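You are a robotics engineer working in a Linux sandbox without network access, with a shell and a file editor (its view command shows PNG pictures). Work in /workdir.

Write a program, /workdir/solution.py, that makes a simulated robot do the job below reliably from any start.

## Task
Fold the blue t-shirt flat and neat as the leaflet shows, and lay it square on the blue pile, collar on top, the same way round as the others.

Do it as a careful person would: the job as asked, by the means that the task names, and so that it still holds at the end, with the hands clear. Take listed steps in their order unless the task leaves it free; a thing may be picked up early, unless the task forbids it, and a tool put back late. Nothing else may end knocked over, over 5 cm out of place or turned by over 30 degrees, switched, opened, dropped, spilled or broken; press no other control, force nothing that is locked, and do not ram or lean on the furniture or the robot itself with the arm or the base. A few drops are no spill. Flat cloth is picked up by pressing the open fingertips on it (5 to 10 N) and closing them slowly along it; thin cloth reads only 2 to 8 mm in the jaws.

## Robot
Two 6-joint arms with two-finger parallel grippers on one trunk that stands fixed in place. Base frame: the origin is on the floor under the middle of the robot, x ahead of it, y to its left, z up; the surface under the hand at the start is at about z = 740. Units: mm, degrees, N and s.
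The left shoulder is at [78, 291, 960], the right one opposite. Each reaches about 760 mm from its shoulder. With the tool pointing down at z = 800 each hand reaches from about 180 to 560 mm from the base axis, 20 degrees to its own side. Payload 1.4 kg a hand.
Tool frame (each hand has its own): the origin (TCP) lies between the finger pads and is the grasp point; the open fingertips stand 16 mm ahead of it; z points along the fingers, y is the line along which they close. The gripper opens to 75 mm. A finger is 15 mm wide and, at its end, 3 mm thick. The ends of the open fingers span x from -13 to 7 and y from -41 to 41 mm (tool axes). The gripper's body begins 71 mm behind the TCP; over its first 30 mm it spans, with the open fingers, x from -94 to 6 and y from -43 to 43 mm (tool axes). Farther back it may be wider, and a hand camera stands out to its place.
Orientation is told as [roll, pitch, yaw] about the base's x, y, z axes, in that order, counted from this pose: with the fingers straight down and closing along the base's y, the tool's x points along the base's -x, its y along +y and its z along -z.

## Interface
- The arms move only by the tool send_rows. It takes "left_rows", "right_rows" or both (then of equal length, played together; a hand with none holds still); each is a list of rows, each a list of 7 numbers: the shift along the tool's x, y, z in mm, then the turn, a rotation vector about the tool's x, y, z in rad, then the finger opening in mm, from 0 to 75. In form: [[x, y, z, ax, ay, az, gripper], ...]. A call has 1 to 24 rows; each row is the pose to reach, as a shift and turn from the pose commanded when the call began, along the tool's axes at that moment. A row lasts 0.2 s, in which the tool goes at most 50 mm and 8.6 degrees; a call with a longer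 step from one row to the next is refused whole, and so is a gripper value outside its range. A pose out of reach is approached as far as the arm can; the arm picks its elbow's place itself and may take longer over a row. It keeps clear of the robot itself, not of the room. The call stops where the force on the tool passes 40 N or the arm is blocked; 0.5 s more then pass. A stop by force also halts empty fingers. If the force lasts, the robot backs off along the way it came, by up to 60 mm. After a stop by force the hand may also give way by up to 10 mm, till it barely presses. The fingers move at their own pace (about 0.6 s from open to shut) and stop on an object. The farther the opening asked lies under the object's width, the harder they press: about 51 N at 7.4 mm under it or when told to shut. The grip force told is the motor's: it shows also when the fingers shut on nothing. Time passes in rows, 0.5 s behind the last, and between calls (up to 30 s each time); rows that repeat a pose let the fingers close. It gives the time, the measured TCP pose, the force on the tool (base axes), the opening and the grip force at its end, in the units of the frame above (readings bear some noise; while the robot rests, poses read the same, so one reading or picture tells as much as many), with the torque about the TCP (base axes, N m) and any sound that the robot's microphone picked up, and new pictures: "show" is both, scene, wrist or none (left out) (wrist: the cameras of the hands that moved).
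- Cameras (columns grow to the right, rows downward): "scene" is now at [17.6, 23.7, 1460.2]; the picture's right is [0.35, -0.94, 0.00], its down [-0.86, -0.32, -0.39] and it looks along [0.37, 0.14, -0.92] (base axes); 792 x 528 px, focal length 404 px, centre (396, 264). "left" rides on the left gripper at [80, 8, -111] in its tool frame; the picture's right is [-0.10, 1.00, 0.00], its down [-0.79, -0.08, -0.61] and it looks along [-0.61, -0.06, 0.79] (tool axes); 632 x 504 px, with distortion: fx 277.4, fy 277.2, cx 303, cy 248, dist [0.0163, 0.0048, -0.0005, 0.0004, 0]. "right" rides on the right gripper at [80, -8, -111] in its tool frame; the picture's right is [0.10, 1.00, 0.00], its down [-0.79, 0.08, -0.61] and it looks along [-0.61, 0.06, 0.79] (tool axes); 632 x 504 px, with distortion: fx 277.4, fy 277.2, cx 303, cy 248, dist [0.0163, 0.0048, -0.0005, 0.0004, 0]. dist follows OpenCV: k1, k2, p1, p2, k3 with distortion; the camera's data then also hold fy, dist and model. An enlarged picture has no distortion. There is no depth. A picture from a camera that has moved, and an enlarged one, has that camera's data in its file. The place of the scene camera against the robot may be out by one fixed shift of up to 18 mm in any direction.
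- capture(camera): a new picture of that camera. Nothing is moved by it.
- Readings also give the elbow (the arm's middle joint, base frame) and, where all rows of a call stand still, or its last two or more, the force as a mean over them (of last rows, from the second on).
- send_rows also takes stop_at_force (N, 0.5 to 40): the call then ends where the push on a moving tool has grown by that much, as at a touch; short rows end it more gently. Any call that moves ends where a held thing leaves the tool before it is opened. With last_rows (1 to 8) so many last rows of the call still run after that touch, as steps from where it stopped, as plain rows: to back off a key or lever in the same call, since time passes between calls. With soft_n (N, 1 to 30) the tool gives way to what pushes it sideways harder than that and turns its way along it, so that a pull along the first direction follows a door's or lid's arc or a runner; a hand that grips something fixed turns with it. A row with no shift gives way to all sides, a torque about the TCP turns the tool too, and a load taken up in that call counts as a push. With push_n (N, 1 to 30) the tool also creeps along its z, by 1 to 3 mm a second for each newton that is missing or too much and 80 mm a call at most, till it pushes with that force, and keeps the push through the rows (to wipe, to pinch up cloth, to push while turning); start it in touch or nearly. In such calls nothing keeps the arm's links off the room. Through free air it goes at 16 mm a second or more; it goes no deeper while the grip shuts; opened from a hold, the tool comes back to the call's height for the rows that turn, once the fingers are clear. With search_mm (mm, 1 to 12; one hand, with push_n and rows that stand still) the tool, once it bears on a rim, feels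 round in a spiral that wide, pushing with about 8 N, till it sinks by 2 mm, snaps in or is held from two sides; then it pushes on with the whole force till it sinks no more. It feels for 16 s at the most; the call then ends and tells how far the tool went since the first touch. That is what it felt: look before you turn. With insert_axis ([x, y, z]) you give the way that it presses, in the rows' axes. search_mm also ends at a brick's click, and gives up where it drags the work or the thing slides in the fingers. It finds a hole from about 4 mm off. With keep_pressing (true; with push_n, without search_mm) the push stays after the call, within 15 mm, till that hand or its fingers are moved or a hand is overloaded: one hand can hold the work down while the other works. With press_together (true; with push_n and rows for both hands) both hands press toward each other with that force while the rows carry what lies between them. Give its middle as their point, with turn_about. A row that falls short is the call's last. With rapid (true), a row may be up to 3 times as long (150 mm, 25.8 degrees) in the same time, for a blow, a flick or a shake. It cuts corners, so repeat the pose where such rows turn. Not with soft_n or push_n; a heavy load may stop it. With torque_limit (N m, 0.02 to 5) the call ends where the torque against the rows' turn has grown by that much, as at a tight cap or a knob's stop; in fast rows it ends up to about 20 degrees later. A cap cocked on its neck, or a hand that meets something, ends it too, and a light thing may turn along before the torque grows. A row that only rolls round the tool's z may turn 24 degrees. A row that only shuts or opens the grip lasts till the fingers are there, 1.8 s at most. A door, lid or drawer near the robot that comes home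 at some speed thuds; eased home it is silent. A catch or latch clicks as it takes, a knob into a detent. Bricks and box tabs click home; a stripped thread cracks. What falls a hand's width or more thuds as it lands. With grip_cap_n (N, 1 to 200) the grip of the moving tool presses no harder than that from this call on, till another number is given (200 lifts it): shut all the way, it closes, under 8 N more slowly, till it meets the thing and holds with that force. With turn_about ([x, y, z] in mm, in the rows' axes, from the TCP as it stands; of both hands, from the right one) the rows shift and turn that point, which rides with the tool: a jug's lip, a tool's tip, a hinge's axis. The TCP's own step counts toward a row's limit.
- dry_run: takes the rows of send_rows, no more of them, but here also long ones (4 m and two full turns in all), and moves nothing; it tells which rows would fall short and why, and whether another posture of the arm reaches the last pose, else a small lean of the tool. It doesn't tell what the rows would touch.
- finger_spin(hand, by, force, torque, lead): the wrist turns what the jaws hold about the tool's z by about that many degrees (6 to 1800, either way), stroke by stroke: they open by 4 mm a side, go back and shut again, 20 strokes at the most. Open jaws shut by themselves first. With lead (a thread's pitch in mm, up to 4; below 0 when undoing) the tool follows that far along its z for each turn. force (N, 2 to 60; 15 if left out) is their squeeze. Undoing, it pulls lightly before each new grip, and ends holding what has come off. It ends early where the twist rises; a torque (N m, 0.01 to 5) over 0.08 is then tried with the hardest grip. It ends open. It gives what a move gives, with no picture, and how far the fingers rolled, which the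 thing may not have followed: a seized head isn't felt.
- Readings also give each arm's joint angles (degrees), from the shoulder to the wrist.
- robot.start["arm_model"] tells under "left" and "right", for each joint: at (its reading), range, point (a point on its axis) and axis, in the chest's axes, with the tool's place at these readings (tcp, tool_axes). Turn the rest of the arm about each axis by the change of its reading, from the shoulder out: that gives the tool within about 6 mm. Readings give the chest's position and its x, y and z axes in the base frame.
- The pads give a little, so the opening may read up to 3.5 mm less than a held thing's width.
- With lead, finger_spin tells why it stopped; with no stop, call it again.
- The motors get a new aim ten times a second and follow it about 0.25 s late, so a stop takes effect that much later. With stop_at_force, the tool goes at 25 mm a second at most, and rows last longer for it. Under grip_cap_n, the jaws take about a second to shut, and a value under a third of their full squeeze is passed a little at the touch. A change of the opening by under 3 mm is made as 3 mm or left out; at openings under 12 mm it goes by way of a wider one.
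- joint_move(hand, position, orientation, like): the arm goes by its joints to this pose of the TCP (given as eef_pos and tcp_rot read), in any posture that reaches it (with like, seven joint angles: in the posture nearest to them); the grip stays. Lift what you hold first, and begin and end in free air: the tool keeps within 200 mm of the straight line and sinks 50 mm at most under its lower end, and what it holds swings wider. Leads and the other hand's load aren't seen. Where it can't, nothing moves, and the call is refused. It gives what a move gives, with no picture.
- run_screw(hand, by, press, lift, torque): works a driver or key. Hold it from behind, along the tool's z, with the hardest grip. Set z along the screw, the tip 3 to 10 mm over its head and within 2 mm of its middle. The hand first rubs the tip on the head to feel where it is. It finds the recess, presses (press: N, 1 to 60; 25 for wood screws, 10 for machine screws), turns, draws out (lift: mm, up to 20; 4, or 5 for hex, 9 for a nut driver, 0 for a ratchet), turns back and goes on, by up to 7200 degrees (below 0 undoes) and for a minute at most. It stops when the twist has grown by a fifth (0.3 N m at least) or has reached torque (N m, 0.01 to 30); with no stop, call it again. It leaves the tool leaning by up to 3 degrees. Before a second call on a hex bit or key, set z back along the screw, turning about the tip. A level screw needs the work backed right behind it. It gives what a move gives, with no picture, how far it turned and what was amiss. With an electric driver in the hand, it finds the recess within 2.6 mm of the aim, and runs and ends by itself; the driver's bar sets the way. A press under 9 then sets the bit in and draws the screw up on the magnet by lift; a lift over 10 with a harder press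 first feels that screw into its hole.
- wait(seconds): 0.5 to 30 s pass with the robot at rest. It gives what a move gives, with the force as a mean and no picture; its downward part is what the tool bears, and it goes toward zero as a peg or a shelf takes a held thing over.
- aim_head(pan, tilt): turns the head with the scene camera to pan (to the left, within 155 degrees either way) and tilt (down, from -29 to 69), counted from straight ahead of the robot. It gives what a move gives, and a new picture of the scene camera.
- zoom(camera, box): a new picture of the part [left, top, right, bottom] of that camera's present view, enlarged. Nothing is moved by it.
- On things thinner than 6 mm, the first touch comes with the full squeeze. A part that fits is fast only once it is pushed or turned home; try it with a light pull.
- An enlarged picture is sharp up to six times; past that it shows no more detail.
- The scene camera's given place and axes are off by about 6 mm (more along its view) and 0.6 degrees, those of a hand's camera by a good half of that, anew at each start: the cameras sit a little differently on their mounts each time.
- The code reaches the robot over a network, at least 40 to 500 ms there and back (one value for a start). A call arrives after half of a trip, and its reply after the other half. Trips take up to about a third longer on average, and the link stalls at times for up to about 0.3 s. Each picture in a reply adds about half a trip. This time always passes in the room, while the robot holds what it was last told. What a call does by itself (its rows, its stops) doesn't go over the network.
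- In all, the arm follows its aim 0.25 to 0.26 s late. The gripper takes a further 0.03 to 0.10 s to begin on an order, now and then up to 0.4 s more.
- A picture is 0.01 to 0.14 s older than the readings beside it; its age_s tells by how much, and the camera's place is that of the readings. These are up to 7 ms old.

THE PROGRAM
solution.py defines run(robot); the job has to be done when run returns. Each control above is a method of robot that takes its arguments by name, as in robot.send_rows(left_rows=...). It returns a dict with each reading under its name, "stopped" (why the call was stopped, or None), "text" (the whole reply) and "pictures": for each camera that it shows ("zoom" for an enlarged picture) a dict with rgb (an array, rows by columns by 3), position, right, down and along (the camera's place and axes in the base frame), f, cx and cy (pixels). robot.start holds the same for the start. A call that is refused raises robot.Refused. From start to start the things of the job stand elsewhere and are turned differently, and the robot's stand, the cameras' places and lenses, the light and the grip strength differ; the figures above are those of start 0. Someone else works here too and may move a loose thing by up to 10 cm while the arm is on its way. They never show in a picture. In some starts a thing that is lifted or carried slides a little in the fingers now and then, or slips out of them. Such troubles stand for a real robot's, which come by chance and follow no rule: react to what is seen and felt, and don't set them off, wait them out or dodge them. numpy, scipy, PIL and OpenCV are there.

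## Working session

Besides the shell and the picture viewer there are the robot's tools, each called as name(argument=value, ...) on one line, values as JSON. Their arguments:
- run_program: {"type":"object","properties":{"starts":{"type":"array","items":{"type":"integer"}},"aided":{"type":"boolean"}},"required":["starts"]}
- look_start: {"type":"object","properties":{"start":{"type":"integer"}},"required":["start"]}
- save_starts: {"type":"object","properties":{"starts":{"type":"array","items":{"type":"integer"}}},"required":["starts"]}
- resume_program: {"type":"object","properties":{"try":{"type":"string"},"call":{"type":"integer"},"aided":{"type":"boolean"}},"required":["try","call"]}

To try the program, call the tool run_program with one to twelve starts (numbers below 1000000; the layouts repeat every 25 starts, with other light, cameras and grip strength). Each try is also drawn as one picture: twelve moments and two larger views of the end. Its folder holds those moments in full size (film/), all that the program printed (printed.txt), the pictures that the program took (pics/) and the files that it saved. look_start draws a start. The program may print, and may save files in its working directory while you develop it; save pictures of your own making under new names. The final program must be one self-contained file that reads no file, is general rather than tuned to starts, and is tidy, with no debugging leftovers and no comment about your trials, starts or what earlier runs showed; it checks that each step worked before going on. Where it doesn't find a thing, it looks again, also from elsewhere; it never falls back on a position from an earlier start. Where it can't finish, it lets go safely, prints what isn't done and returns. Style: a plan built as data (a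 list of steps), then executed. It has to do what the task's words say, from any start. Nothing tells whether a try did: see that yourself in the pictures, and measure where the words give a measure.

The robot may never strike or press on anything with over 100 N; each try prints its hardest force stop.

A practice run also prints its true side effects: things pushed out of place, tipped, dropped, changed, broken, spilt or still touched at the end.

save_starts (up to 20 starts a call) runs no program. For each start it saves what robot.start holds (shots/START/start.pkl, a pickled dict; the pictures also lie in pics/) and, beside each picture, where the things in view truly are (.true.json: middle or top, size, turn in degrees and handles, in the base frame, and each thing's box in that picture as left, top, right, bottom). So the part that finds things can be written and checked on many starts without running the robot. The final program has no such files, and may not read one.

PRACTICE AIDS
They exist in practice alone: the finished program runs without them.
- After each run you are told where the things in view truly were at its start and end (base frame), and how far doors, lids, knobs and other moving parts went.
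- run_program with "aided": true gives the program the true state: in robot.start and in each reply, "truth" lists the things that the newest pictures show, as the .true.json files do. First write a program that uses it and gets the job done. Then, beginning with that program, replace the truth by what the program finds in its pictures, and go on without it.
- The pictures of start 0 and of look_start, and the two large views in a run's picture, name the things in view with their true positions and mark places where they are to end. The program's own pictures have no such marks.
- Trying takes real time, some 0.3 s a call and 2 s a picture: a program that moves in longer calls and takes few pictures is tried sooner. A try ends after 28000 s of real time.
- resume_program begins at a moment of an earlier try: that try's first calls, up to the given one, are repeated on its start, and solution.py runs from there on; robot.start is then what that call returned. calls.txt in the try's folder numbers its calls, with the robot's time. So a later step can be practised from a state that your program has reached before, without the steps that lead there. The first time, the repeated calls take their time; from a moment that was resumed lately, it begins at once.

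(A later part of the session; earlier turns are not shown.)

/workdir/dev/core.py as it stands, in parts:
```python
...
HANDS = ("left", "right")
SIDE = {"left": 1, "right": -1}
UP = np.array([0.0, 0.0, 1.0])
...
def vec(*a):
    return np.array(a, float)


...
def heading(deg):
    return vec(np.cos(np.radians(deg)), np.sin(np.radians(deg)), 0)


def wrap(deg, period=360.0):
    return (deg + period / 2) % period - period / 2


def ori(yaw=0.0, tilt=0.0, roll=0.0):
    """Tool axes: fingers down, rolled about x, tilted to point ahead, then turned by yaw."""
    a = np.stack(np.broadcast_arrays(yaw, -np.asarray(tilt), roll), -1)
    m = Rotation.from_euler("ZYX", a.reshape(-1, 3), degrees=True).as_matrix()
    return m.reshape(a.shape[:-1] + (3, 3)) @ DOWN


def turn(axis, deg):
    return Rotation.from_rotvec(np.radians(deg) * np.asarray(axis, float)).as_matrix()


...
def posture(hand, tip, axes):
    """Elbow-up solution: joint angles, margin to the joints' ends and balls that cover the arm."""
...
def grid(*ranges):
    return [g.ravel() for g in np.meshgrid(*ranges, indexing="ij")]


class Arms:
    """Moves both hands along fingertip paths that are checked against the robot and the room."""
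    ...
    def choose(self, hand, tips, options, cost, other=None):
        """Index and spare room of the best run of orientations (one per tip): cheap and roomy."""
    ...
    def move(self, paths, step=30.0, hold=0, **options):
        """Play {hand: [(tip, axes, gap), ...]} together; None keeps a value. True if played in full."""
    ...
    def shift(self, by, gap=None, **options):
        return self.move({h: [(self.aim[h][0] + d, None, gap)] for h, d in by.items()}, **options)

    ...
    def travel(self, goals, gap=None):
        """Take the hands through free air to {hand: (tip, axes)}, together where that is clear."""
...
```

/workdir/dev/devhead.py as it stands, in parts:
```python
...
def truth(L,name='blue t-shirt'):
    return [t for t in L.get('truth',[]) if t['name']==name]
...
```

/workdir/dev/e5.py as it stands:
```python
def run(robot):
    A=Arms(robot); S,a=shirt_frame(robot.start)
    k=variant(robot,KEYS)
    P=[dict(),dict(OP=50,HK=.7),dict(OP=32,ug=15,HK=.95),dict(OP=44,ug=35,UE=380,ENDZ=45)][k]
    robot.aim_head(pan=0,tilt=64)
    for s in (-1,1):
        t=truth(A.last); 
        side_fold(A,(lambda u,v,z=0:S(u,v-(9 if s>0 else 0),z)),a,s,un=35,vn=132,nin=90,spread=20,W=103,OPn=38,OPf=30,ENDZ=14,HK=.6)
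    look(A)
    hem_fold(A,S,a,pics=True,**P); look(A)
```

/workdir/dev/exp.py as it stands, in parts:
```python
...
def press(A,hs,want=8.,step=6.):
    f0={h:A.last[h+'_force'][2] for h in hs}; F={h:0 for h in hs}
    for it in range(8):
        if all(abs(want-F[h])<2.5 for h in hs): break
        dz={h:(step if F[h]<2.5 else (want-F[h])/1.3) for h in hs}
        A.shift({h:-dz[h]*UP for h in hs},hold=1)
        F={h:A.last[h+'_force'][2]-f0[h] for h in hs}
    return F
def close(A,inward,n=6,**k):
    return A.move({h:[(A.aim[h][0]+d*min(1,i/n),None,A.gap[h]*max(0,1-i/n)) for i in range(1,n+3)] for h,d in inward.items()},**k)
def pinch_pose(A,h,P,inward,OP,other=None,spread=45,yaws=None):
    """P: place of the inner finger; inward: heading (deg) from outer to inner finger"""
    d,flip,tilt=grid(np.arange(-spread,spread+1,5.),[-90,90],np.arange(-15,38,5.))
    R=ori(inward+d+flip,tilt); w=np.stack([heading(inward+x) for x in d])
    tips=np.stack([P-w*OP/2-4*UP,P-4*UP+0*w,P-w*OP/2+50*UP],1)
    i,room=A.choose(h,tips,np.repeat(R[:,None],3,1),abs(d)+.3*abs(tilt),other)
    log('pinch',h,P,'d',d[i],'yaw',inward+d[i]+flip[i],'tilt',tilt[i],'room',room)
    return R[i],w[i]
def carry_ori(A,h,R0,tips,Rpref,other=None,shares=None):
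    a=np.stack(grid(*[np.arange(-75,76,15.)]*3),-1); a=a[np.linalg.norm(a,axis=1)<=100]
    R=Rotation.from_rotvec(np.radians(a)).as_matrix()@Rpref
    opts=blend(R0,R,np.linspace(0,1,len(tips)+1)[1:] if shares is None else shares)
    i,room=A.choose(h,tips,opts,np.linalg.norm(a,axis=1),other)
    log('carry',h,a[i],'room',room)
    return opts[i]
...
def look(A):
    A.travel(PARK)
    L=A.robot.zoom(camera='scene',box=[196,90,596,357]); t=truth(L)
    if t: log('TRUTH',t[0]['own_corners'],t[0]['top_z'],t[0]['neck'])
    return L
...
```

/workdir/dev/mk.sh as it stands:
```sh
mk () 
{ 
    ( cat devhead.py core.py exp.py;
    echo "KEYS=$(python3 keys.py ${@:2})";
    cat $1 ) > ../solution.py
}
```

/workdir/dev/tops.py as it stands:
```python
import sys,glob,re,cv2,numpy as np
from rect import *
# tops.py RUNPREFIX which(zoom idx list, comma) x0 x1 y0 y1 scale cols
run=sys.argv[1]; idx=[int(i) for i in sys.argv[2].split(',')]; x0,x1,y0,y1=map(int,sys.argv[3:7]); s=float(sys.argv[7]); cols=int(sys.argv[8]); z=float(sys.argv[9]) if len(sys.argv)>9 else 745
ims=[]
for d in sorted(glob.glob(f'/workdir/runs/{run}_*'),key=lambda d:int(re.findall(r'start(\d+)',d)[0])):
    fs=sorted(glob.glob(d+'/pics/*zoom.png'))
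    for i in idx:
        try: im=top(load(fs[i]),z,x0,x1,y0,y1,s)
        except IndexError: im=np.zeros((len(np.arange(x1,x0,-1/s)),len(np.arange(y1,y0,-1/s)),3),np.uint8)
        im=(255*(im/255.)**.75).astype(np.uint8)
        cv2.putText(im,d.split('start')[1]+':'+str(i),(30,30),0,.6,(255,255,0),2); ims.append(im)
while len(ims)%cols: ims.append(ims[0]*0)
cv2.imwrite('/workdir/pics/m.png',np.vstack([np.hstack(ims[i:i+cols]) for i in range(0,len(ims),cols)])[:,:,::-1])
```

```bash
cd /workdir/dev; python3 - <<'E'
s=open('e5.py').read()
s=s.replace("HK=.6)\n    look(A)","HK=.6)\n        look(A)")
open('e5.py','w').write(s)
E
. mk.sh; mk e5.py 1 3 11 16;  for k in 1 3 11 16; do python3 fake.py $k | tail -4; grep -E "room -|lack [^-0]" log.txt | head -4; done; grep -E "pinch|carry" log.txt | tail -6
```

```text
start 1 sim t 74 cpu 0.8
carry left [ 0.  0. 15.] room -0.5202930614741064
pinch right [218.4 -53.5 740. ] d -25.0 yaw -25.065932973788662 tilt -15.0 room -8.705344069879622
FAKE t=59.4 right plate -5.2
FAKE t=59.6 right plate -5.2
FAKE t=59.8 right plate -5.2
start 3 sim t 74 cpu 0.8
carry left [ 0.  0. 15.] room -0.5202930614741064
pinch right [218.4 -43.5 740. ] d -25.0 yaw -25.065932973788662 tilt 0.0 room -13.476652058580306
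pinch left [218.6  44.5 740. ] d 20.0 yaw 19.934067026211338 tilt -15.0 room -0.8638668263816243
start 11 sim t 72 cpu 0.8
carry left [ 0.  0. 15.] room -0.5202930614741064
pinch right [211.4 -61.5 740. ] d -25.0 yaw -25.065932973788662 tilt -15.0 room -2.7600715221024146
FAKE t=62.2 right plate -0.8
FAKE t=69.4 right joint -2.2
FAKE t=70.5 right joint -0.0
start 16 sim t 76 cpu 0.8
carry left [0. 0. 0.] room -0.896494757116244
pinch right [232.1 -50.5 740. ] d -15.0 yaw 165.06600893336872 tilt 20.0 room -8.33750254708292
carry right [-15. -30. -30.] room -0.09340092886156937
pinch left [231.9  49.5 740. ] d 0.0 yaw 0.06600893336870683 tilt -15.0 room 9.062796377879828
pinch right [232.1 -50.5 740. ] d -15.0 yaw 165.06600893336872 tilt 20.0 room -8.33750254708292
pinch left [231.9  49.5 740. ] d 15.0 yaw 15.066008933368707 tilt -15.0 room 0.8952227799720944
carry left [-15. -30.  15.] room 40.3505696843056
carry right [-15. -30. -30.] room -0.09340092886156937
carry left [-15. -30.   0.] room 7.837629771998408
```

run_program(starts=[1,3,11,16], aided=true)

```text
start 1: the program ran to its end; ended at 90 s after 32 calls; force stops 0; side effects: none; picture: runs/011_start1/film.png
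truly, at the start (base frame, mm): blue t-shirt middle [428.0, 0.0, 742.0], its own corners (two of the hem, then the upper outer ends) [[197.0, -166.0, 742.0], [196.0, 167.0, 742.0], [543.0, 253.0, 743.0], [543.0, -252.0, 743.0]], the middle of its top edge [631.0, 0.0, 742.0], 100% lying open; folded blue t-shirt middle [331.0, 367.0, 771.0], turned -70.0 degrees; folded blue t-shirt middle [340.0, 376.0, 750.0], turned -72.0 degrees
truly, at the end (base frame, mm): blue t-shirt middle [502.0, 12.0, 755.0], its own corners (two of the hem, then the upper outer ends) [[411.0, 131.0, 753.0], [568.0, 58.0, 794.0], [526.0, -49.0, 763.0], [523.0, 26.0, 753.0]], the middle of its top edge [618.0, -4.0, 742.0], 30% lying open; red pillar candle middle [237.0, 620.0, 771.0], turned 90.0 degrees; folded blue t-shirt middle [331.0, 367.0, 771.0], turned -70.0 degrees; folded blue t-shirt middle [340.0, 376.0, 750.0], turned -72.0 degrees; candle socket middle [237.0, 705.0, 748.0], turned 90.0 degrees; top frame middle [352.0, 660.0, 746.0], turned -90.0 degrees; lantern roof middle [497.0, 660.0, 772.0], turned -90.0 degrees; lantern base middle [357.0, 830.0, 752.0], turned -90.0 degrees

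start 3: the program ran to its end; ended at 85 s after 36 calls; force stops 0; side effects: none; picture: runs/011_start3/film.png
truly, at the start (base frame, mm): blue t-shirt middle [428.0, 0.0, 742.0], its own corners (two of the hem, then the upper outer ends) [[197.0, -166.0, 742.0], [196.0, 167.0, 742.0], [543.0, 253.0, 743.0], [543.0, -252.0, 743.0]], the middle of its top edge [631.0, 0.0, 742.0], 100% lying open; folded blue t-shirt middle [373.0, 442.0, 771.0], turned -115.0 degrees; folded blue t-shirt middle [382.0, 447.0, 750.0], turned -117.0 degrees
truly, at the end (base frame, mm): blue t-shirt middle [538.0, 32.0, 752.0], its own corners (two of the hem, then the upper outer ends) [[605.0, -85.0, 792.0], [568.0, 70.0, 758.0], [522.0, 243.0, 742.0], [521.0, 36.0, 758.0]], the middle of its top edge [605.0, -5.0, 742.0], 38% lying open; red pillar candle middle [237.0, 620.0, 771.0], turned 90.0 degrees; folded blue t-shirt middle [373.0, 442.0, 771.0], turned -115.0 degrees; folded blue t-shirt middle [382.0, 447.0, 750.0], turned -117.0 degrees; candle socket middle [237.0, 705.0, 748.0], turned 90.0 degrees; top frame middle [352.0, 660.0, 746.0], turned -90.0 degrees; lantern roof middle [497.0, 660.0, 772.0], turned -90.0 degrees; lantern base middle [357.0, 830.0, 752.0], turned -90.0 degrees

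start 11: the program ran to its end; ended at 86 s after 29 calls; force stops 0; side effects: none; picture: runs/011_start11/film.png
truly, at the start (base frame, mm): blue t-shirt middle [428.0, 0.0, 742.0], its own corners (two of the hem, then the upper outer ends) [[197.0, -166.0, 742.0], [196.0, 167.0, 742.0], [543.0, 253.0, 743.0], [543.0, -252.0, 743.0]], the middle of its top edge [631.0, 0.0, 742.0], 100% lying open; folded blue t-shirt middle [345.0, 402.0, 771.0], turned -78.0 degrees; folded blue t-shirt middle [355.0, 414.0, 750.0], turned -80.0 degrees; leaflet middle [725.0, 355.0, 873.0], turned -90.0 degrees
truly, at the end (base frame, mm): blue t-shirt middle [524.0, -7.0, 753.0], its own corners (two of the hem, then the upper outer ends) [[667.0, -69.0, 742.0], [599.0, 46.0, 788.0], [517.0, -66.0, 763.0], [526.0, 18.0, 756.0]], the middle of its top edge [618.0, -3.0, 742.0], 28% lying open; red pillar candle middle [237.0, 620.0, 771.0], turned 90.0 degrees; folded blue t-shirt middle [345.0, 402.0, 771.0], turned -78.0 degrees; folded blue t-shirt middle [355.0, 414.0, 750.0], turned -80.0 degrees; candle socket middle [237.0, 705.0, 748.0], turned 90.0 degrees; top frame middle [352.0, 660.0, 746.0], turned -90.0 degrees; lantern roof middle [497.0, 660.0, 772.0], turned -90.0 degrees; lantern base middle [357.0, 830.0, 752.0], turned -90.0 degrees

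start 16: the program crashed; ended at 17 s after 9 calls; force stops 0; side effects: none; picture: runs/011_start16/film.png
truly, at the start (base frame, mm): blue t-shirt middle [428.0, 0.0, 742.0], its own corners (two of the hem, then the upper outer ends) [[197.0, -167.0, 742.0], [197.0, 166.0, 742.0], [543.0, 252.0, 743.0], [543.0, -252.0, 743.0]], the middle of its top edge [631.0, 0.0, 742.0], 100% lying open; folded blue t-shirt middle [400.0, 425.0, 771.0], turned -108.0 degrees; folded blue t-shirt middle [410.0, 427.0, 750.0], turned -111.0 degrees
truly, at the end (base frame, mm): blue t-shirt middle [425.0, 22.0, 744.0], its own corners (two of the hem, then the upper outer ends) [[196.0, -52.0, 757.0], [195.0, 158.0, 742.0], [542.0, 243.0, 742.0], [526.0, 38.0, 759.0]], the middle of its top edge [627.0, -10.0, 742.0], 81% lying open; folded blue t-shirt middle [400.0, 425.0, 771.0], turned -108.0 degrees; folded blue t-shirt middle [410.0, 427.0, 750.0], turned -111.0 degrees; leaflet middle [740.0, 361.0, 873.0], turned -87.0 degrees
Traceback (most recent call last):
  File "solution.py", line 360, in run
    look(A)
    ~~~~^^^
  File "solution.py", line 326, in look
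    A.travel(PARK)
    ~~~~~~~~^^^^^^
  File "solution.py", line 278, in travel
    raise Failed("an arm was stopped on its way")
<run_path>.Failed: an arm was stopped on its way
```

```bash
cd /workdir/dev; r=$(ls ../runs | tail -1 | cut -c1-3); python3 tops.py $r -2,-1 180 680 -190 190 1 4; grep -E "TRUTH|>" ../runs/${r}_*/log.txt | cut -c9-200; grep -c "gap 0.0" ../runs/${r}_*/log.txt
```

```text
011_start1/log.txt:TRUTH [[199.0, -104.0, 747.0], [195.0, 155.0, 742.0], [542.0, 238.0, 741.0], [536.0, 25.0, 754.0]] 766.0 [626.0, -10.0, 742.0]
011_start1/log.txt:TRUTH [[197.0, -105.0, 747.0], [196.0, 37.0, 761.0], [532.0, -49.0, 764.0], [527.0, 24.0, 754.0]] 765.0 [622.0, -4.0, 742.0]
011_start1/log.txt:TRUTH [[411.0, 131.0, 753.0], [568.0, 58.0, 794.0], [526.0, -49.0, 763.0], [523.0, 26.0, 753.0]] 806.0 [618.0, -4.0, 742.0]
011_start11/log.txt:TRUTH [[198.0, -57.0, 754.0], [195.0, 157.0, 742.0], [541.0, 243.0, 742.0], [535.0, 33.0, 755.0]] 762.0 [627.0, -10.0, 742.0]
011_start11/log.txt:TRUTH [[197.0, -52.0, 754.0], [193.0, 43.0, 759.0], [527.0, -61.0, 768.0], [531.0, 17.0, 757.0]] 769.0 [624.0, -2.0, 742.0]
011_start11/log.txt:TRUTH [[667.0, -69.0, 742.0], [599.0, 46.0, 788.0], [517.0, -66.0, 763.0], [526.0, 18.0, 756.0]] 789.0 [618.0, -3.0, 742.0]
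011_start16/log.txt:  > left hand out of reach, approached as far as the arm can: row 7 (row 7: the arm would meet the other arm; short by 13.0 mm and 0.0 degrees)
011_start16/log.txt:  > right hand out of reach, approached as far as the arm can: row 3 (row 3: the arm would meet the other arm; short by 20.0 mm and 1.0 degrees)
011_start3/log.txt:TRUTH [[199.0, -58.0, 755.0], [194.0, 159.0, 742.0], [541.0, 245.0, 742.0], [528.0, 22.0, 763.0]] 770.0 [625.0, -9.0, 742.0]
011_start3/log.txt:TRUTH [[193.0, -41.0, 752.0], [194.0, 168.0, 748.0], [535.0, 242.0, 742.0], [524.0, 30.0, 762.0]] 769.0 [622.0, -6.0, 742.0]
011_start3/log.txt:TRUTH [[605.0, -85.0, 792.0], [568.0, 70.0, 758.0], [522.0, 243.0, 742.0], [521.0, 36.0, 758.0]] 794.0 [605.0, -5.0, 742.0]
../runs/011_start1/log.txt:4
../runs/011_start11/log.txt:0
../runs/011_start16/log.txt:0
../runs/011_start3/log.txt:4
```

View /workdir/pics/m.png

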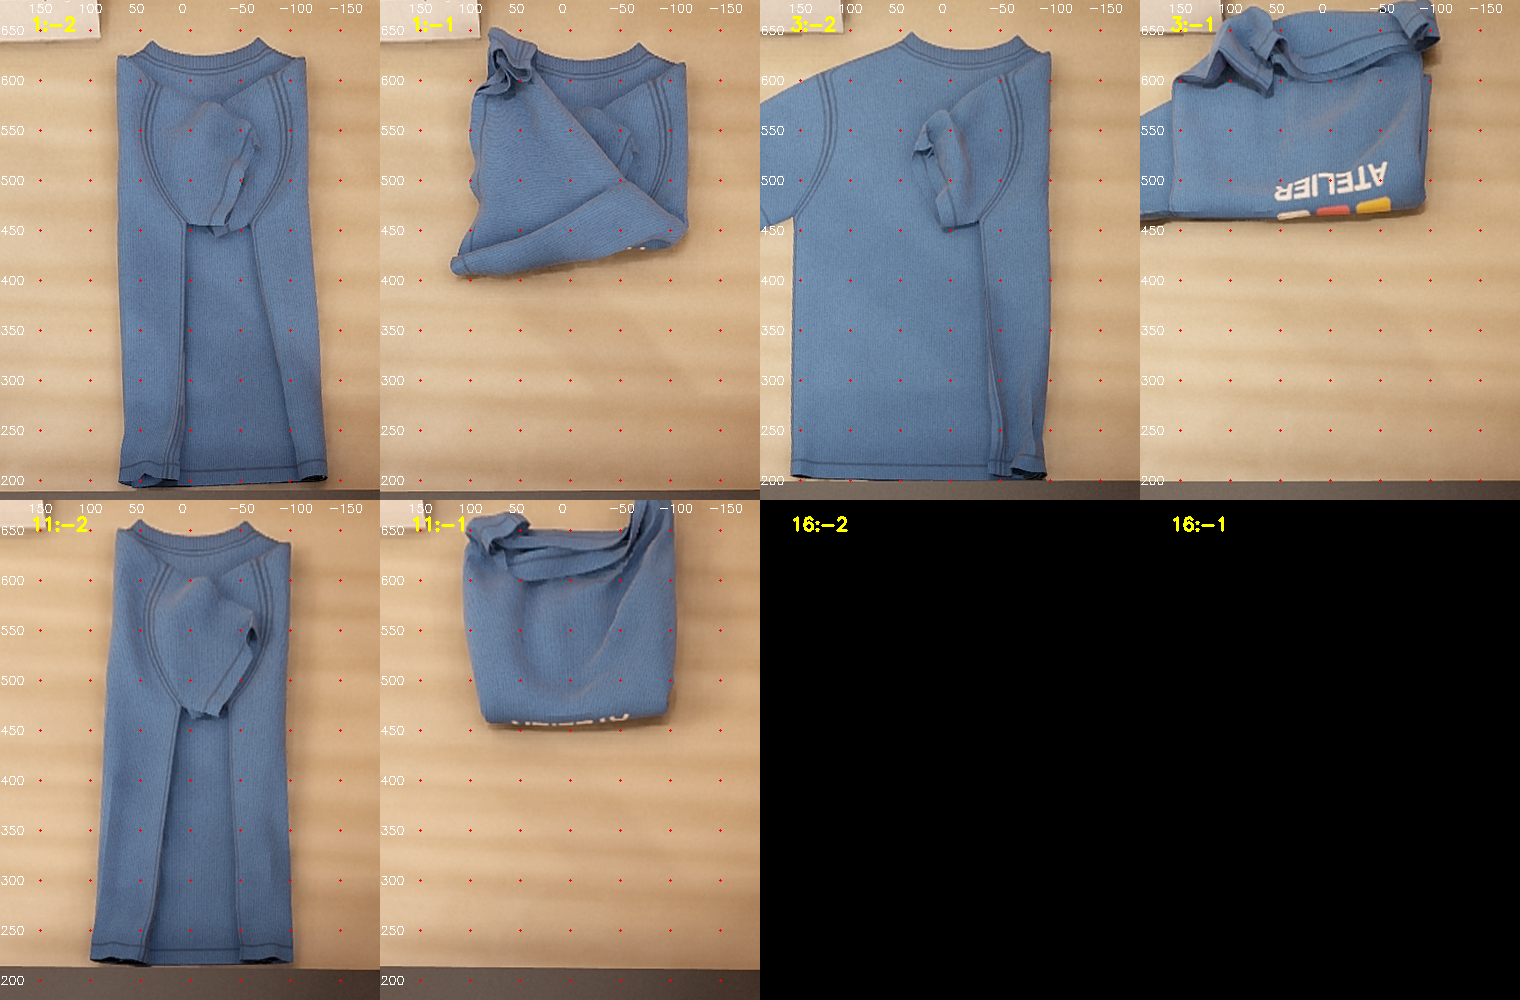

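```bash
cd /workdir/dev; grep -n zoom ../runs/011_start11/calls.txt; grep -B8 -A3 "meet" ../runs/011_start16/log.txt | cut -c1-140 | head -16; cat >> exp.py <<'E'
def drag(A,h,P,d,z=0,force=5,gap=30):
    yaw,tilt=grid(np.arange(-180,180,10.),np.arange(-15,38,5.)); R=ori(yaw,tilt)
    i,room=A.choose(h,np.array([P,P+d,P+60*UP]),np.repeat(R[:,None],3,1),.3*abs(tilt)+.2*abs(wrap(yaw-np.degrees(np.arctan2(d[1],d[0])),180)))
    A.travel({h:(P+70*UP,R[i])},gap={h:gap}); A.move({h:[(P+(z+10)*UP,None,None)]}); press(A,[h],force)
    A.shift({h:d},step=8); A.shift({h:60*UP})
def hem_fold2(A,S,a,hands,OP=36,vg=62,UE=400,HK=.8,ENDZ=30,phi=0,pics=False,sweep=20,pull=0,out=4,rel=24,**k):
    fa=heading(a); P={h:S(OP-out,SIDE[h]*vg) for h in hands};R={};w={}
    other=None; seq=hands if len(hands)==1 else ('left','right','left')
    for h in seq:
        R[h],w[h]=pinch_pose(A,h,P[h],a,OP,other,spread=15,**k); other=posture(h,P[h]-w[h]*OP/2,R[h])[2]
    c={h:P[h]-w[h]*OP/2 for h in P}
    A.travel({h:(c[h]+70*UP,R[h]) for h in P},gap={h:OP for h in P})
    A.move({h:[(c[h]+10*UP,None,None)] for h in P})
    press(A,list(P))
    if pics: A.robot.capture(camera=hands[0])
    close(A,{h:w[h]*OP/2 for h in P},n=7)
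    T=np.linspace(0,np.pi,21)[1:]; paths={}; other=None
    for h in seq:
        r=(UE-2*(OP-out))/2
        tips=np.array([P[h]+fa*(r*(1-np.cos(t)))+UP*(HK*r*np.sin(t)+4+(ENDZ-4)*t/np.pi) for t in T])
        Rs=carry_ori(A,h,R[h],tips,turn(heading(a+90),phi)@R[h],other)
        other=posture(h,tips,Rs)[2]; paths[h]=[(p,r,0) for p,r in zip(tips,Rs)]
    A.move(paths,**({'show':'both'} if pics else {}))
    A.move({h:[(None,None,rel)]*2+[(A.aim[h][0]+fa*sweep,None,rel),(A.aim[h][0]+fa*sweep+60*UP,None,rel)] for h in P},step=15)
E
python3 - <<'E'
s=open('exp.py').read()
s=s.replace("abs(d)+.3*abs(tilt),other)","abs(d)+.3*abs(tilt)+(0 if yaws is None else .5*abs(wrap(inward+d+flip-yaws*SIDE[h]))),other)")
open('exp.py','w').write(s)
E
cat > e6.py <<'E'
def frame(x,y,a): return (lambda u,v,z=0: vec(x,y,740)+turn(UP,a)@vec(u,v,z)),a
def run(robot):
    A=Arms(robot); S,a=frame(195,-3,0)
    drag(A,'right',S(408,0),vec(35,0,0))
    L=look(A); n=truth(L)[0]['neck']; S,a=frame(n[0]-429,n[1],0)
    hem_fold2(A,S,a,HANDS,pics=True,yaws=-90); look(A)
E
. mk.sh; mk e6.py 1; python3 fake.py 11;  grep -E "pinch|carry|lack [^-0]" log.txt
```

```text
10:10 26.1 s zoom
19:19 52.8 s zoom
29:29 85.5 s zoom
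  t=9.7 l aim [ 232.2 -132.5  739.8] err [-0.9 -9.9  7.8] ori [  5. -11.  -2.] F [1.9, -2.6, 8.6] gap 4.8 gf 9.4
carry right [ 15. -15. -15.] room 16.849293998402914
carry left [0. 0. 0.] room -0.896494757116244
carry right [ 15. -15. -30.] room 0.4308276572263807
  t=13.6 r aim [530.   21.9 754. ] err [-1.7 -1.5  0.1] ori [-32.  10.  18.] F [1.2, 0.0, 0.8] gap 2.0 gf 59.3
  t=13.6 l aim [232.1 -74.5 754. ] err [-0.2 -1.6  1.2] ori [  5. -10.   0.] F [-0.3, -0.4, 0.8] gap 4.8 gf 9.3
  t=15.8 r aim [530.   41.9 814. ] err [  0.5   0.4 -16.6] ori [-32.  10.  18.] F [-0.6, -1.2, -0.2] gap 23.8 gf 0.0
  t=15.8 l aim [232.1 -54.5 814. ] err [ -1.  -1. -28.] ori [  5. -10.   0.] F [1.4, -0.6, -0.5] gap 23.8 gf 0.1
  > left hand out of reach, approached as far as the arm can: row 7 (row 7: the arm would meet the other arm; short by 13.0 mm and 0.0 degre
travel lack 0 [('left', 'right')]
  t=17.1 l aim [200. 480. 965.] err [  98.9 -470.  -150.1] ori [ 8. -9. -1.] F [-0.1, -1.0, -0.2] gap 23.8 gf 0.0
  t=17.1 r aim [ 200. -480.  965.] err [ 351.2  437.3 -141.5] ori [-32.  12.  15.] F [0.6, 0.8, 0.4] gap 23.8 gf 0.0
  > right hand out of reach, approached as far as the arm can: row 3 (row 3: the arm would meet the other arm; short by 20.0 mm and 1.0 degr
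FAKE t=8.0 right joint -2.1
FAKE t=9.1 right joint -3.2
FAKE t=9.3 right joint -5.5
FAKE t=10.4 right joint -1.6
FAKE t=21.8 right plate -0.4
FAKE t=22.0 right plate -5.0
FAKE t=23.1 right plate -5.0
FAKE t=23.3 right plate -5.0
FAKE t=24.4 right plate -5.0
FAKE t=24.6 right plate -5.0
FAKE t=25.7 right plate -5.0
FAKE t=25.9 right plate -5.0
FAKE t=27.0 right plate -2.4
FAKE t=35.4 right joint -5.3
FAKE t=35.6 right joint -6.5
FAKE t=35.8 right joint -8.0
FAKE t=36.0 right joint -9.8
FAKE t=36.2 right joint -11.9
FAKE t=37.3 right joint -4.9
start 11 sim t 43 cpu 0.4
pinch left [234.  62. 740.] d 15.0 yaw -75.0 tilt -15.0 room -0.20525665826210115
pinch right [234. -62. 740.] d 0.0 yaw 90.0 tilt 35.0 room -25.671654407442233
pinch left [234.  62. 740.] d -15.0 yaw -105.0 tilt 35.0 room -3.254143890610493
carry left [  0. -15.   0.] room 15.23786683400769
carry right [0. 0. 0.] room 8.068394126146586
carry left [  0. -15.   0.] room 15.23786683400769
```

```bash
cd /workdir; ls; ls dev; cat dev/core.py
```

```text
dev
pics
runs
shots
solution.py
start0
tab.py
core.py
devhead.py
e1.py
e2.py
e3.py
e4.py
e5.py
e6.py
exp.py
fake.py
geo.py
handview.py
keys.py
kin.py
lib0.py
log.txt
mk.sh
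mont.py
rect.py
t_core.py
tops.py
import numpy as np
import cv2
from scipy.spatial.transform import Rotation

HANDS = ("left", "right")
SIDE = {"left": 1, "right": -1}
UP = np.array([0.0, 0.0, 1.0])
DOWN = np.diag([-1.0, 1.0, -1.0])   # tool axes with the fingers straight down
TABLE = 740.0
TIP = 16.0                          # fingertips ahead of the TCP


class Failed(Exception):
    """A step could not be done."""


def vec(*a):
    return np.array(a, float)


def dot(a, b):
    return (a * b).sum(-1)


def heading(deg):
    return vec(np.cos(np.radians(deg)), np.sin(np.radians(deg)), 0)


def wrap(deg, period=360.0):
    return (deg + period / 2) % period - period / 2


def ori(yaw=0.0, tilt=0.0, roll=0.0):
    """Tool axes: fingers down, rolled about x, tilted to point ahead, then turned by yaw."""
    a = np.stack(np.broadcast_arrays(yaw, -np.asarray(tilt), roll), -1)
    m = Rotation.from_euler("ZYX", a.reshape(-1, 3), degrees=True).as_matrix()
    return m.reshape(a.shape[:-1] + (3, 3)) @ DOWN


def turn(axis, deg):
    return Rotation.from_rotvec(np.radians(deg) * np.asarray(axis, float)).as_matrix()


def angle_between(a, b):
    return np.degrees(np.arccos(np.clip(((a * b).sum((-1, -2)) - 1) / 2, -1, 1)))


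def blend(a, b, shares):
    """Orientations on the way from a to b (b may be a stack); the shares come last."""
    w = Rotation.from_matrix((a.T @ b).reshape(-1, 3, 3)).as_rotvec()
    w = w[:, None] * np.asarray(shares, float)[:, None]
    return (a @ Rotation.from_rotvec(w.reshape(-1, 3)).as_matrix()).reshape(b.shape[:-2] + (-1, 3, 3))


# ---------------------------------------------------------------- the arms' shape

SHOULDER_OUT, UPPER, FORE, FORE_UP, WRIST = 20.0, 264.0, 245.0, 60.0, 74.0
WRIST_IN_TOOL = vec(-44.3, 0, -166.3 - TIP)
PLATE = (vec(-200, -440, 700), vec(166, 440, 840))      # the stand that carries both arms
HAND_BALLS = np.array([[97, 0, -128, 24], [50, 0, -132, 12], [-15, -22, -102, 24], [-15, 22, -102, 24],
                       [-72, -22, -102, 24], [-72, 22, -102, 24], [-20, -32, -76, 18], [-20, 32, -76, 18],
                       [-44, 0, -141, 36], [-44, 0, -182, 38], [-10, 0, -40, 14]], float)
RADII = np.r_[50, 50, 42, 42, 42, 45, 55, 50, 50, 45, 40, 40, 40, 36, 36, HAND_BALLS[:, 3]]
OUTER = slice(8, None)                                  # forearm, wrist and hand


def arm_base(hand):
    return vec(60, 300 * SIDE[hand], 960)


def posture(hand, tip, axes):
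    """Elbow-up solution: joint angles, margin to the joints' ends and balls that cover the arm."""
    tip, x = np.broadcast_arrays(tip, axes[..., 0])
    axes = np.broadcast_to(axes, tip.shape + (3,))
    y, z = axes[..., 1], axes[..., 2]
    base = arm_base(hand)
    wrist = tip + axes @ WRIST_IN_TOOL
    q1 = np.arctan2(wrist[..., 1] - base[1], wrist[..., 0] - base[0])
    out = np.stack([np.cos(q1), np.sin(q1), 0 * q1], -1)
    side = np.cross(UP, out)
    link = z - dot(z, side)[..., None] * side
    link /= np.linalg.norm(link, axis=-1, keepdims=True) + 1e-9
    back = np.cross(link, side)
    shoulder, pitch = base + SHOULDER_OUT * out, wrist - WRIST * link
    far, high = dot(pitch - shoulder, out), (pitch - shoulder)[..., 2]
    span, fore = np.hypot(far, high), np.hypot(FORE, FORE_UP)
    a = np.arctan2(high, far) + np.arccos(np.clip((UPPER**2 + span**2 - fore**2) / (2 * UPPER * span), -1, 1))
    elbow = shoulder + UPPER * (np.cos(a)[..., None] * out + np.sin(a)[..., None] * UP)
    b = np.arctan2((pitch - elbow)[..., 2], dot(pitch - elbow, out)) - np.arctan2(FORE_UP, FORE)
    q = np.degrees(np.stack([q1, np.pi / 2 - a, a - b, b - np.arctan2(link[..., 2], dot(link, out)),
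                             np.arcsin(np.clip(dot(z, side), -1, 1)),
                             np.arctan2(dot(y, back), -dot(x, back))], -1))
    margin = np.minimum((vec(140, 88, 175, 88, 88, 118) - abs(q)).min(-1), (UPPER + fore - span) / 1.5)
    crook = elbow + FORE_UP * (np.cos(b)[..., None] * UP - np.sin(b)[..., None] * out)
    balls = [base - 70 * UP + 0 * out]
    balls += [shoulder + (elbow - shoulder) * t for t in np.linspace(0, 1, 6)]
    balls += [crook + (pitch - crook) * t for t in np.linspace(0, 1, 6)]
    balls += [wrist + 40 * back, wrist + 70 * back]
    on_hand = tip[..., None, :] + np.einsum("...ij,kj->...ki", axes, HAND_BALLS[:, :3])
    return q, margin, np.concatenate([np.stack(balls, -2), on_hand], -2)


def pose_at(hand, q):
    """Fingertip and tool axes at these joint angles."""
    out, side = heading(q[0]), heading(q[0] + 90)
    upper, fore, link = (turn(side, d) @ out for d in (q[1] - 90, q[1] + q[2] - 90, q[1] + q[2] + q[3] - 90))
    back = np.cross(link, side)
    z = turn(back, q[4]) @ link
    x = turn(z, q[5]) @ -back
    axes = np.stack([x, np.cross(z, x), z], -1)
    wrist = (arm_base(hand) + SHOULDER_OUT * out + UPPER * upper + FORE * fore
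             + FORE_UP * np.cross(fore, side) + WRIST * link)
    return wrist - axes @ WRIST_IN_TOOL, axes


def box_gap(points, low, high):
    return np.linalg.norm(np.maximum(np.maximum(low - points, points - high), 0), axis=-1)


def arm_gap(a, b):
    gaps = np.linalg.norm(a[..., :, None, :] - b[..., None, :, :], axis=-1) - RADII[:, None] - RADII
    return gaps.min((-1, -2))


def grid(*ranges):
    return [g.ravel() for g in np.meshgrid(*ranges, indexing="ij")]


class Arms:
    """Moves both hands along fingertip paths that are checked against the robot and the room."""

    def __init__(self, robot):
        self.robot, self.last = robot, robot.start
        self.aim = {h: self.measured(h) for h in HANDS}
        self.gap = {h: min(75.0, self.last[h + "_finger_gap"]) for h in HANDS}
        self.obstacles = {}

    def measured(self, hand):
        axes = Rotation.from_euler("xyz", self.last[hand + "_tcp_rot"], degrees=True).as_matrix() @ DOWN
        return np.array(self.last[hand + "_eef_pos"]) + TIP * axes[:, 2], axes

    def balls(self, hand):
        return posture(hand, *self.aim[hand])[2]

    def slack(self, hand, tip, axes):
        """Least room to spare (0 is just enough) to joint ends, stand, table and other things."""
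        _, margin, balls = posture(hand, tip, axes)
        outer, radii = balls[..., OUTER, :], RADII[OUTER]
        room = [3 * (margin - 3), (box_gap(outer, *PLATE) - radii).min(-1) - 12,
                (outer[..., :-1, 2] - radii[:-1]).min(-1) - TABLE - 12]
        for centre, frame, half in self.obstacles.values():
            room.append((box_gap((outer - centre) @ frame, -half, half) - radii)[..., :-1].min(-1) - 10)
        return np.min(room, 0), balls

    def choose(self, hand, tips, options, cost, other=None):
        """Index and spare room of the best run of orientations (one per tip): cheap and roomy."""
        order = np.argsort(cost)
        best = (np.inf, None, None)
        for i in range(0, len(order), 100):
            part = order[i:i + 100]
            if cost[part[0]] >= best[0]:
                break
            room, balls = self.slack(hand, tips[part] if tips.ndim == 3 else tips, options[part])
            room = room.min(-1)
            if other is not None:
                keep = room > -25
                room[keep] = np.minimum(room[keep], (arm_gap(balls[keep], other).min(-1) - 20) / 2)
            total = cost[part] + 0.6 * np.maximum(18 - room, 0) + 20 * np.maximum(-room, 0)
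            best = min(best, (total.min(), part[total.argmin()], room[total.argmin()]), key=lambda b: b[0])
        return best[1:]

    def move(self, paths, step=30.0, hold=0, **options):
        """Play {hand: [(tip, axes, gap), ...]} together; None keeps a value. True if played in full."""
        now = {h: (*self.aim[h], self.gap[h]) for h in paths}
        poses = {h: [] for h in paths}
        for goals in zip(*paths.values()):
            goal = {h: tuple(o if n is None else n for n, o in zip(g, now[h])) for h, g in zip(paths, goals)}
            n = int(np.ceil(max(max(np.linalg.norm(goal[h][0] - now[h][0]) / step,
                                    angle_between(goal[h][1], now[h][1]) / 7.5, 1) for h in paths)))
            shares = np.arange(1, n + 1) / n
            for h in paths:
                (p0, r0, g0), (p1, r1, g1) = now[h], goal[h]
                poses[h] += [(p0 + (p1 - p0) * s, r, g0 + (g1 - g0) * s)
                             for s, r in zip(shares, blend(r0, r1, shares))]
            now = goal
        for h in paths:
            poses[h] += poses[h][-1:] * hold
        count = len(poses[h])
        for i in range(0, count, 24):
            rows = {h + "_rows": [self.row(h, *p) for p in poses[h][i:i + 24]] for h in paths}
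            self.last = self.robot.send_rows(**rows, **options)
            for h in paths:
                tip, axes, self.gap[h] = poses[h][min(i + 24, count) - 1]
                self.aim[h] = (tip, axes)
            trace(self, paths)  # DEV
            if self.last["stopped"] or any("out of reach" in key for key in self.last):
                for h in paths:
                    self.aim[h] = self.measured(h)
                return False
        return True

    def row(self, hand, tip, axes, gap):
        tip0, axes0 = self.aim[hand]
        shift = axes0.T @ ((tip - TIP * axes[:, 2]) - (tip0 - TIP * axes0[:, 2]))
        spin = Rotation.from_matrix(axes0.T @ axes).as_rotvec()
        return [*map(float, shift), *map(float, spin), float(np.clip(gap, 0, 75))]

    def shift(self, by, gap=None, **options):
        return self.move({h: [(self.aim[h][0] + d, None, gap)] for h, d in by.items()}, **options)

    def routes(self, hand, goal, count=12):
        """Ways to the goal by the joints, straight or by a raised pose, the shortest first."""
        q0, q1 = posture(hand, *self.aim[hand])[0], posture(hand, *goal)[0]
        stations = [[]]
        for reach, height, tilt in ((330, 900, 10), (420, 900, 20), (280, 960, 5), (480, 950, 35)):
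            def raised(q, spin):
                tip = (arm_base(hand) + reach * heading(q[0])) * vec(1, 1, 0) + height * UP
                return np.r_[posture(hand, tip, ori(q[0], tilt))[0][:5], spin]
            stations += [[raised((q0 + q1) / 2, (q0[5] + q1[5]) / 2)], [raised(q1, q1[5])], [raised(q0, q0[5])],
                         [raised(q0, q0[5]), raised(q1, q1[5])]]
        found = []
        for via in stations:
            knots = np.array([q0, *via, q1])
            length = np.r_[0, np.cumsum(np.linalg.norm(np.diff(knots, axis=0) * vec(2, 1, 1, .6, .6, .4), axis=1) + 1e-6)]
            at = np.linspace(0, length[-1], count + 1)[1:]
            poses = [pose_at(hand, q) for q in np.stack([np.interp(at, length, k) for k in knots.T], -1)]
            tips, axes = np.array([p[0] for p in poses]), np.array([p[1] for p in poses])
            room, balls = self.slack(hand, tips, axes)
            floor = min(self.aim[hand][0][2], goal[0][2], TABLE + 110) - 4
            ends = min(self.slack(hand, *self.aim[hand])[0], room[-1], 0)
            found.append((min(room.min() - ends + 3, tips[:, 2].min() - floor, 0), length[-1], poses, balls))
        return sorted(found, key=lambda r: (-r[0], r[1]))

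    def travel(self, goals, gap=None):
        """Take the hands through free air to {hand: (tip, axes)}, together where that is clear."""
        goals = {h: g for h, g in goals.items()
                 if np.linalg.norm(g[0] - self.aim[h][0]) > 1 or angle_between(g[1], self.aim[h][1]) > 1}
        ways = {h: self.routes(h, g)[:4] if (g := goals.get(h)) else [(0, 0, None, self.balls(h)[None])]
                for h in HANDS}
        plans = []
        for a in ways["left"]:
            for b in ways["right"]:
                for extra, order, pairs in (
                        (0, [HANDS], [(a[3], b[3])]),
                        (100, [HANDS[:1], HANDS[1:]], [(a[3], self.balls("right")), (a[3][-1], b[3])]),
                        (100, [HANDS[1:], HANDS[:1]], [(self.balls("left"), b[3]), (a[3], b[3][-1])])):
                    room = min(a[0], b[0], *(arm_gap(*p).min() - 15 for p in pairs))
                    plans.append((-room, a[1] + b[1] + extra, order, {"left": a[2], "right": b[2]}))
        lack, _, order, poses = min(plans, key=lambda p: p[:2])
        log("travel lack", lack, order)  # DEV
        if lack > 12:
            raise Failed("no clear way for the arms")
        for group in order:
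            paths = {h: [(*p, (gap or {}).get(h)) for p in poses[h]] for h in group if h in goals}
            if paths and not self.move(paths, step=45):
                raise Failed("an arm was stopped on its way")
```

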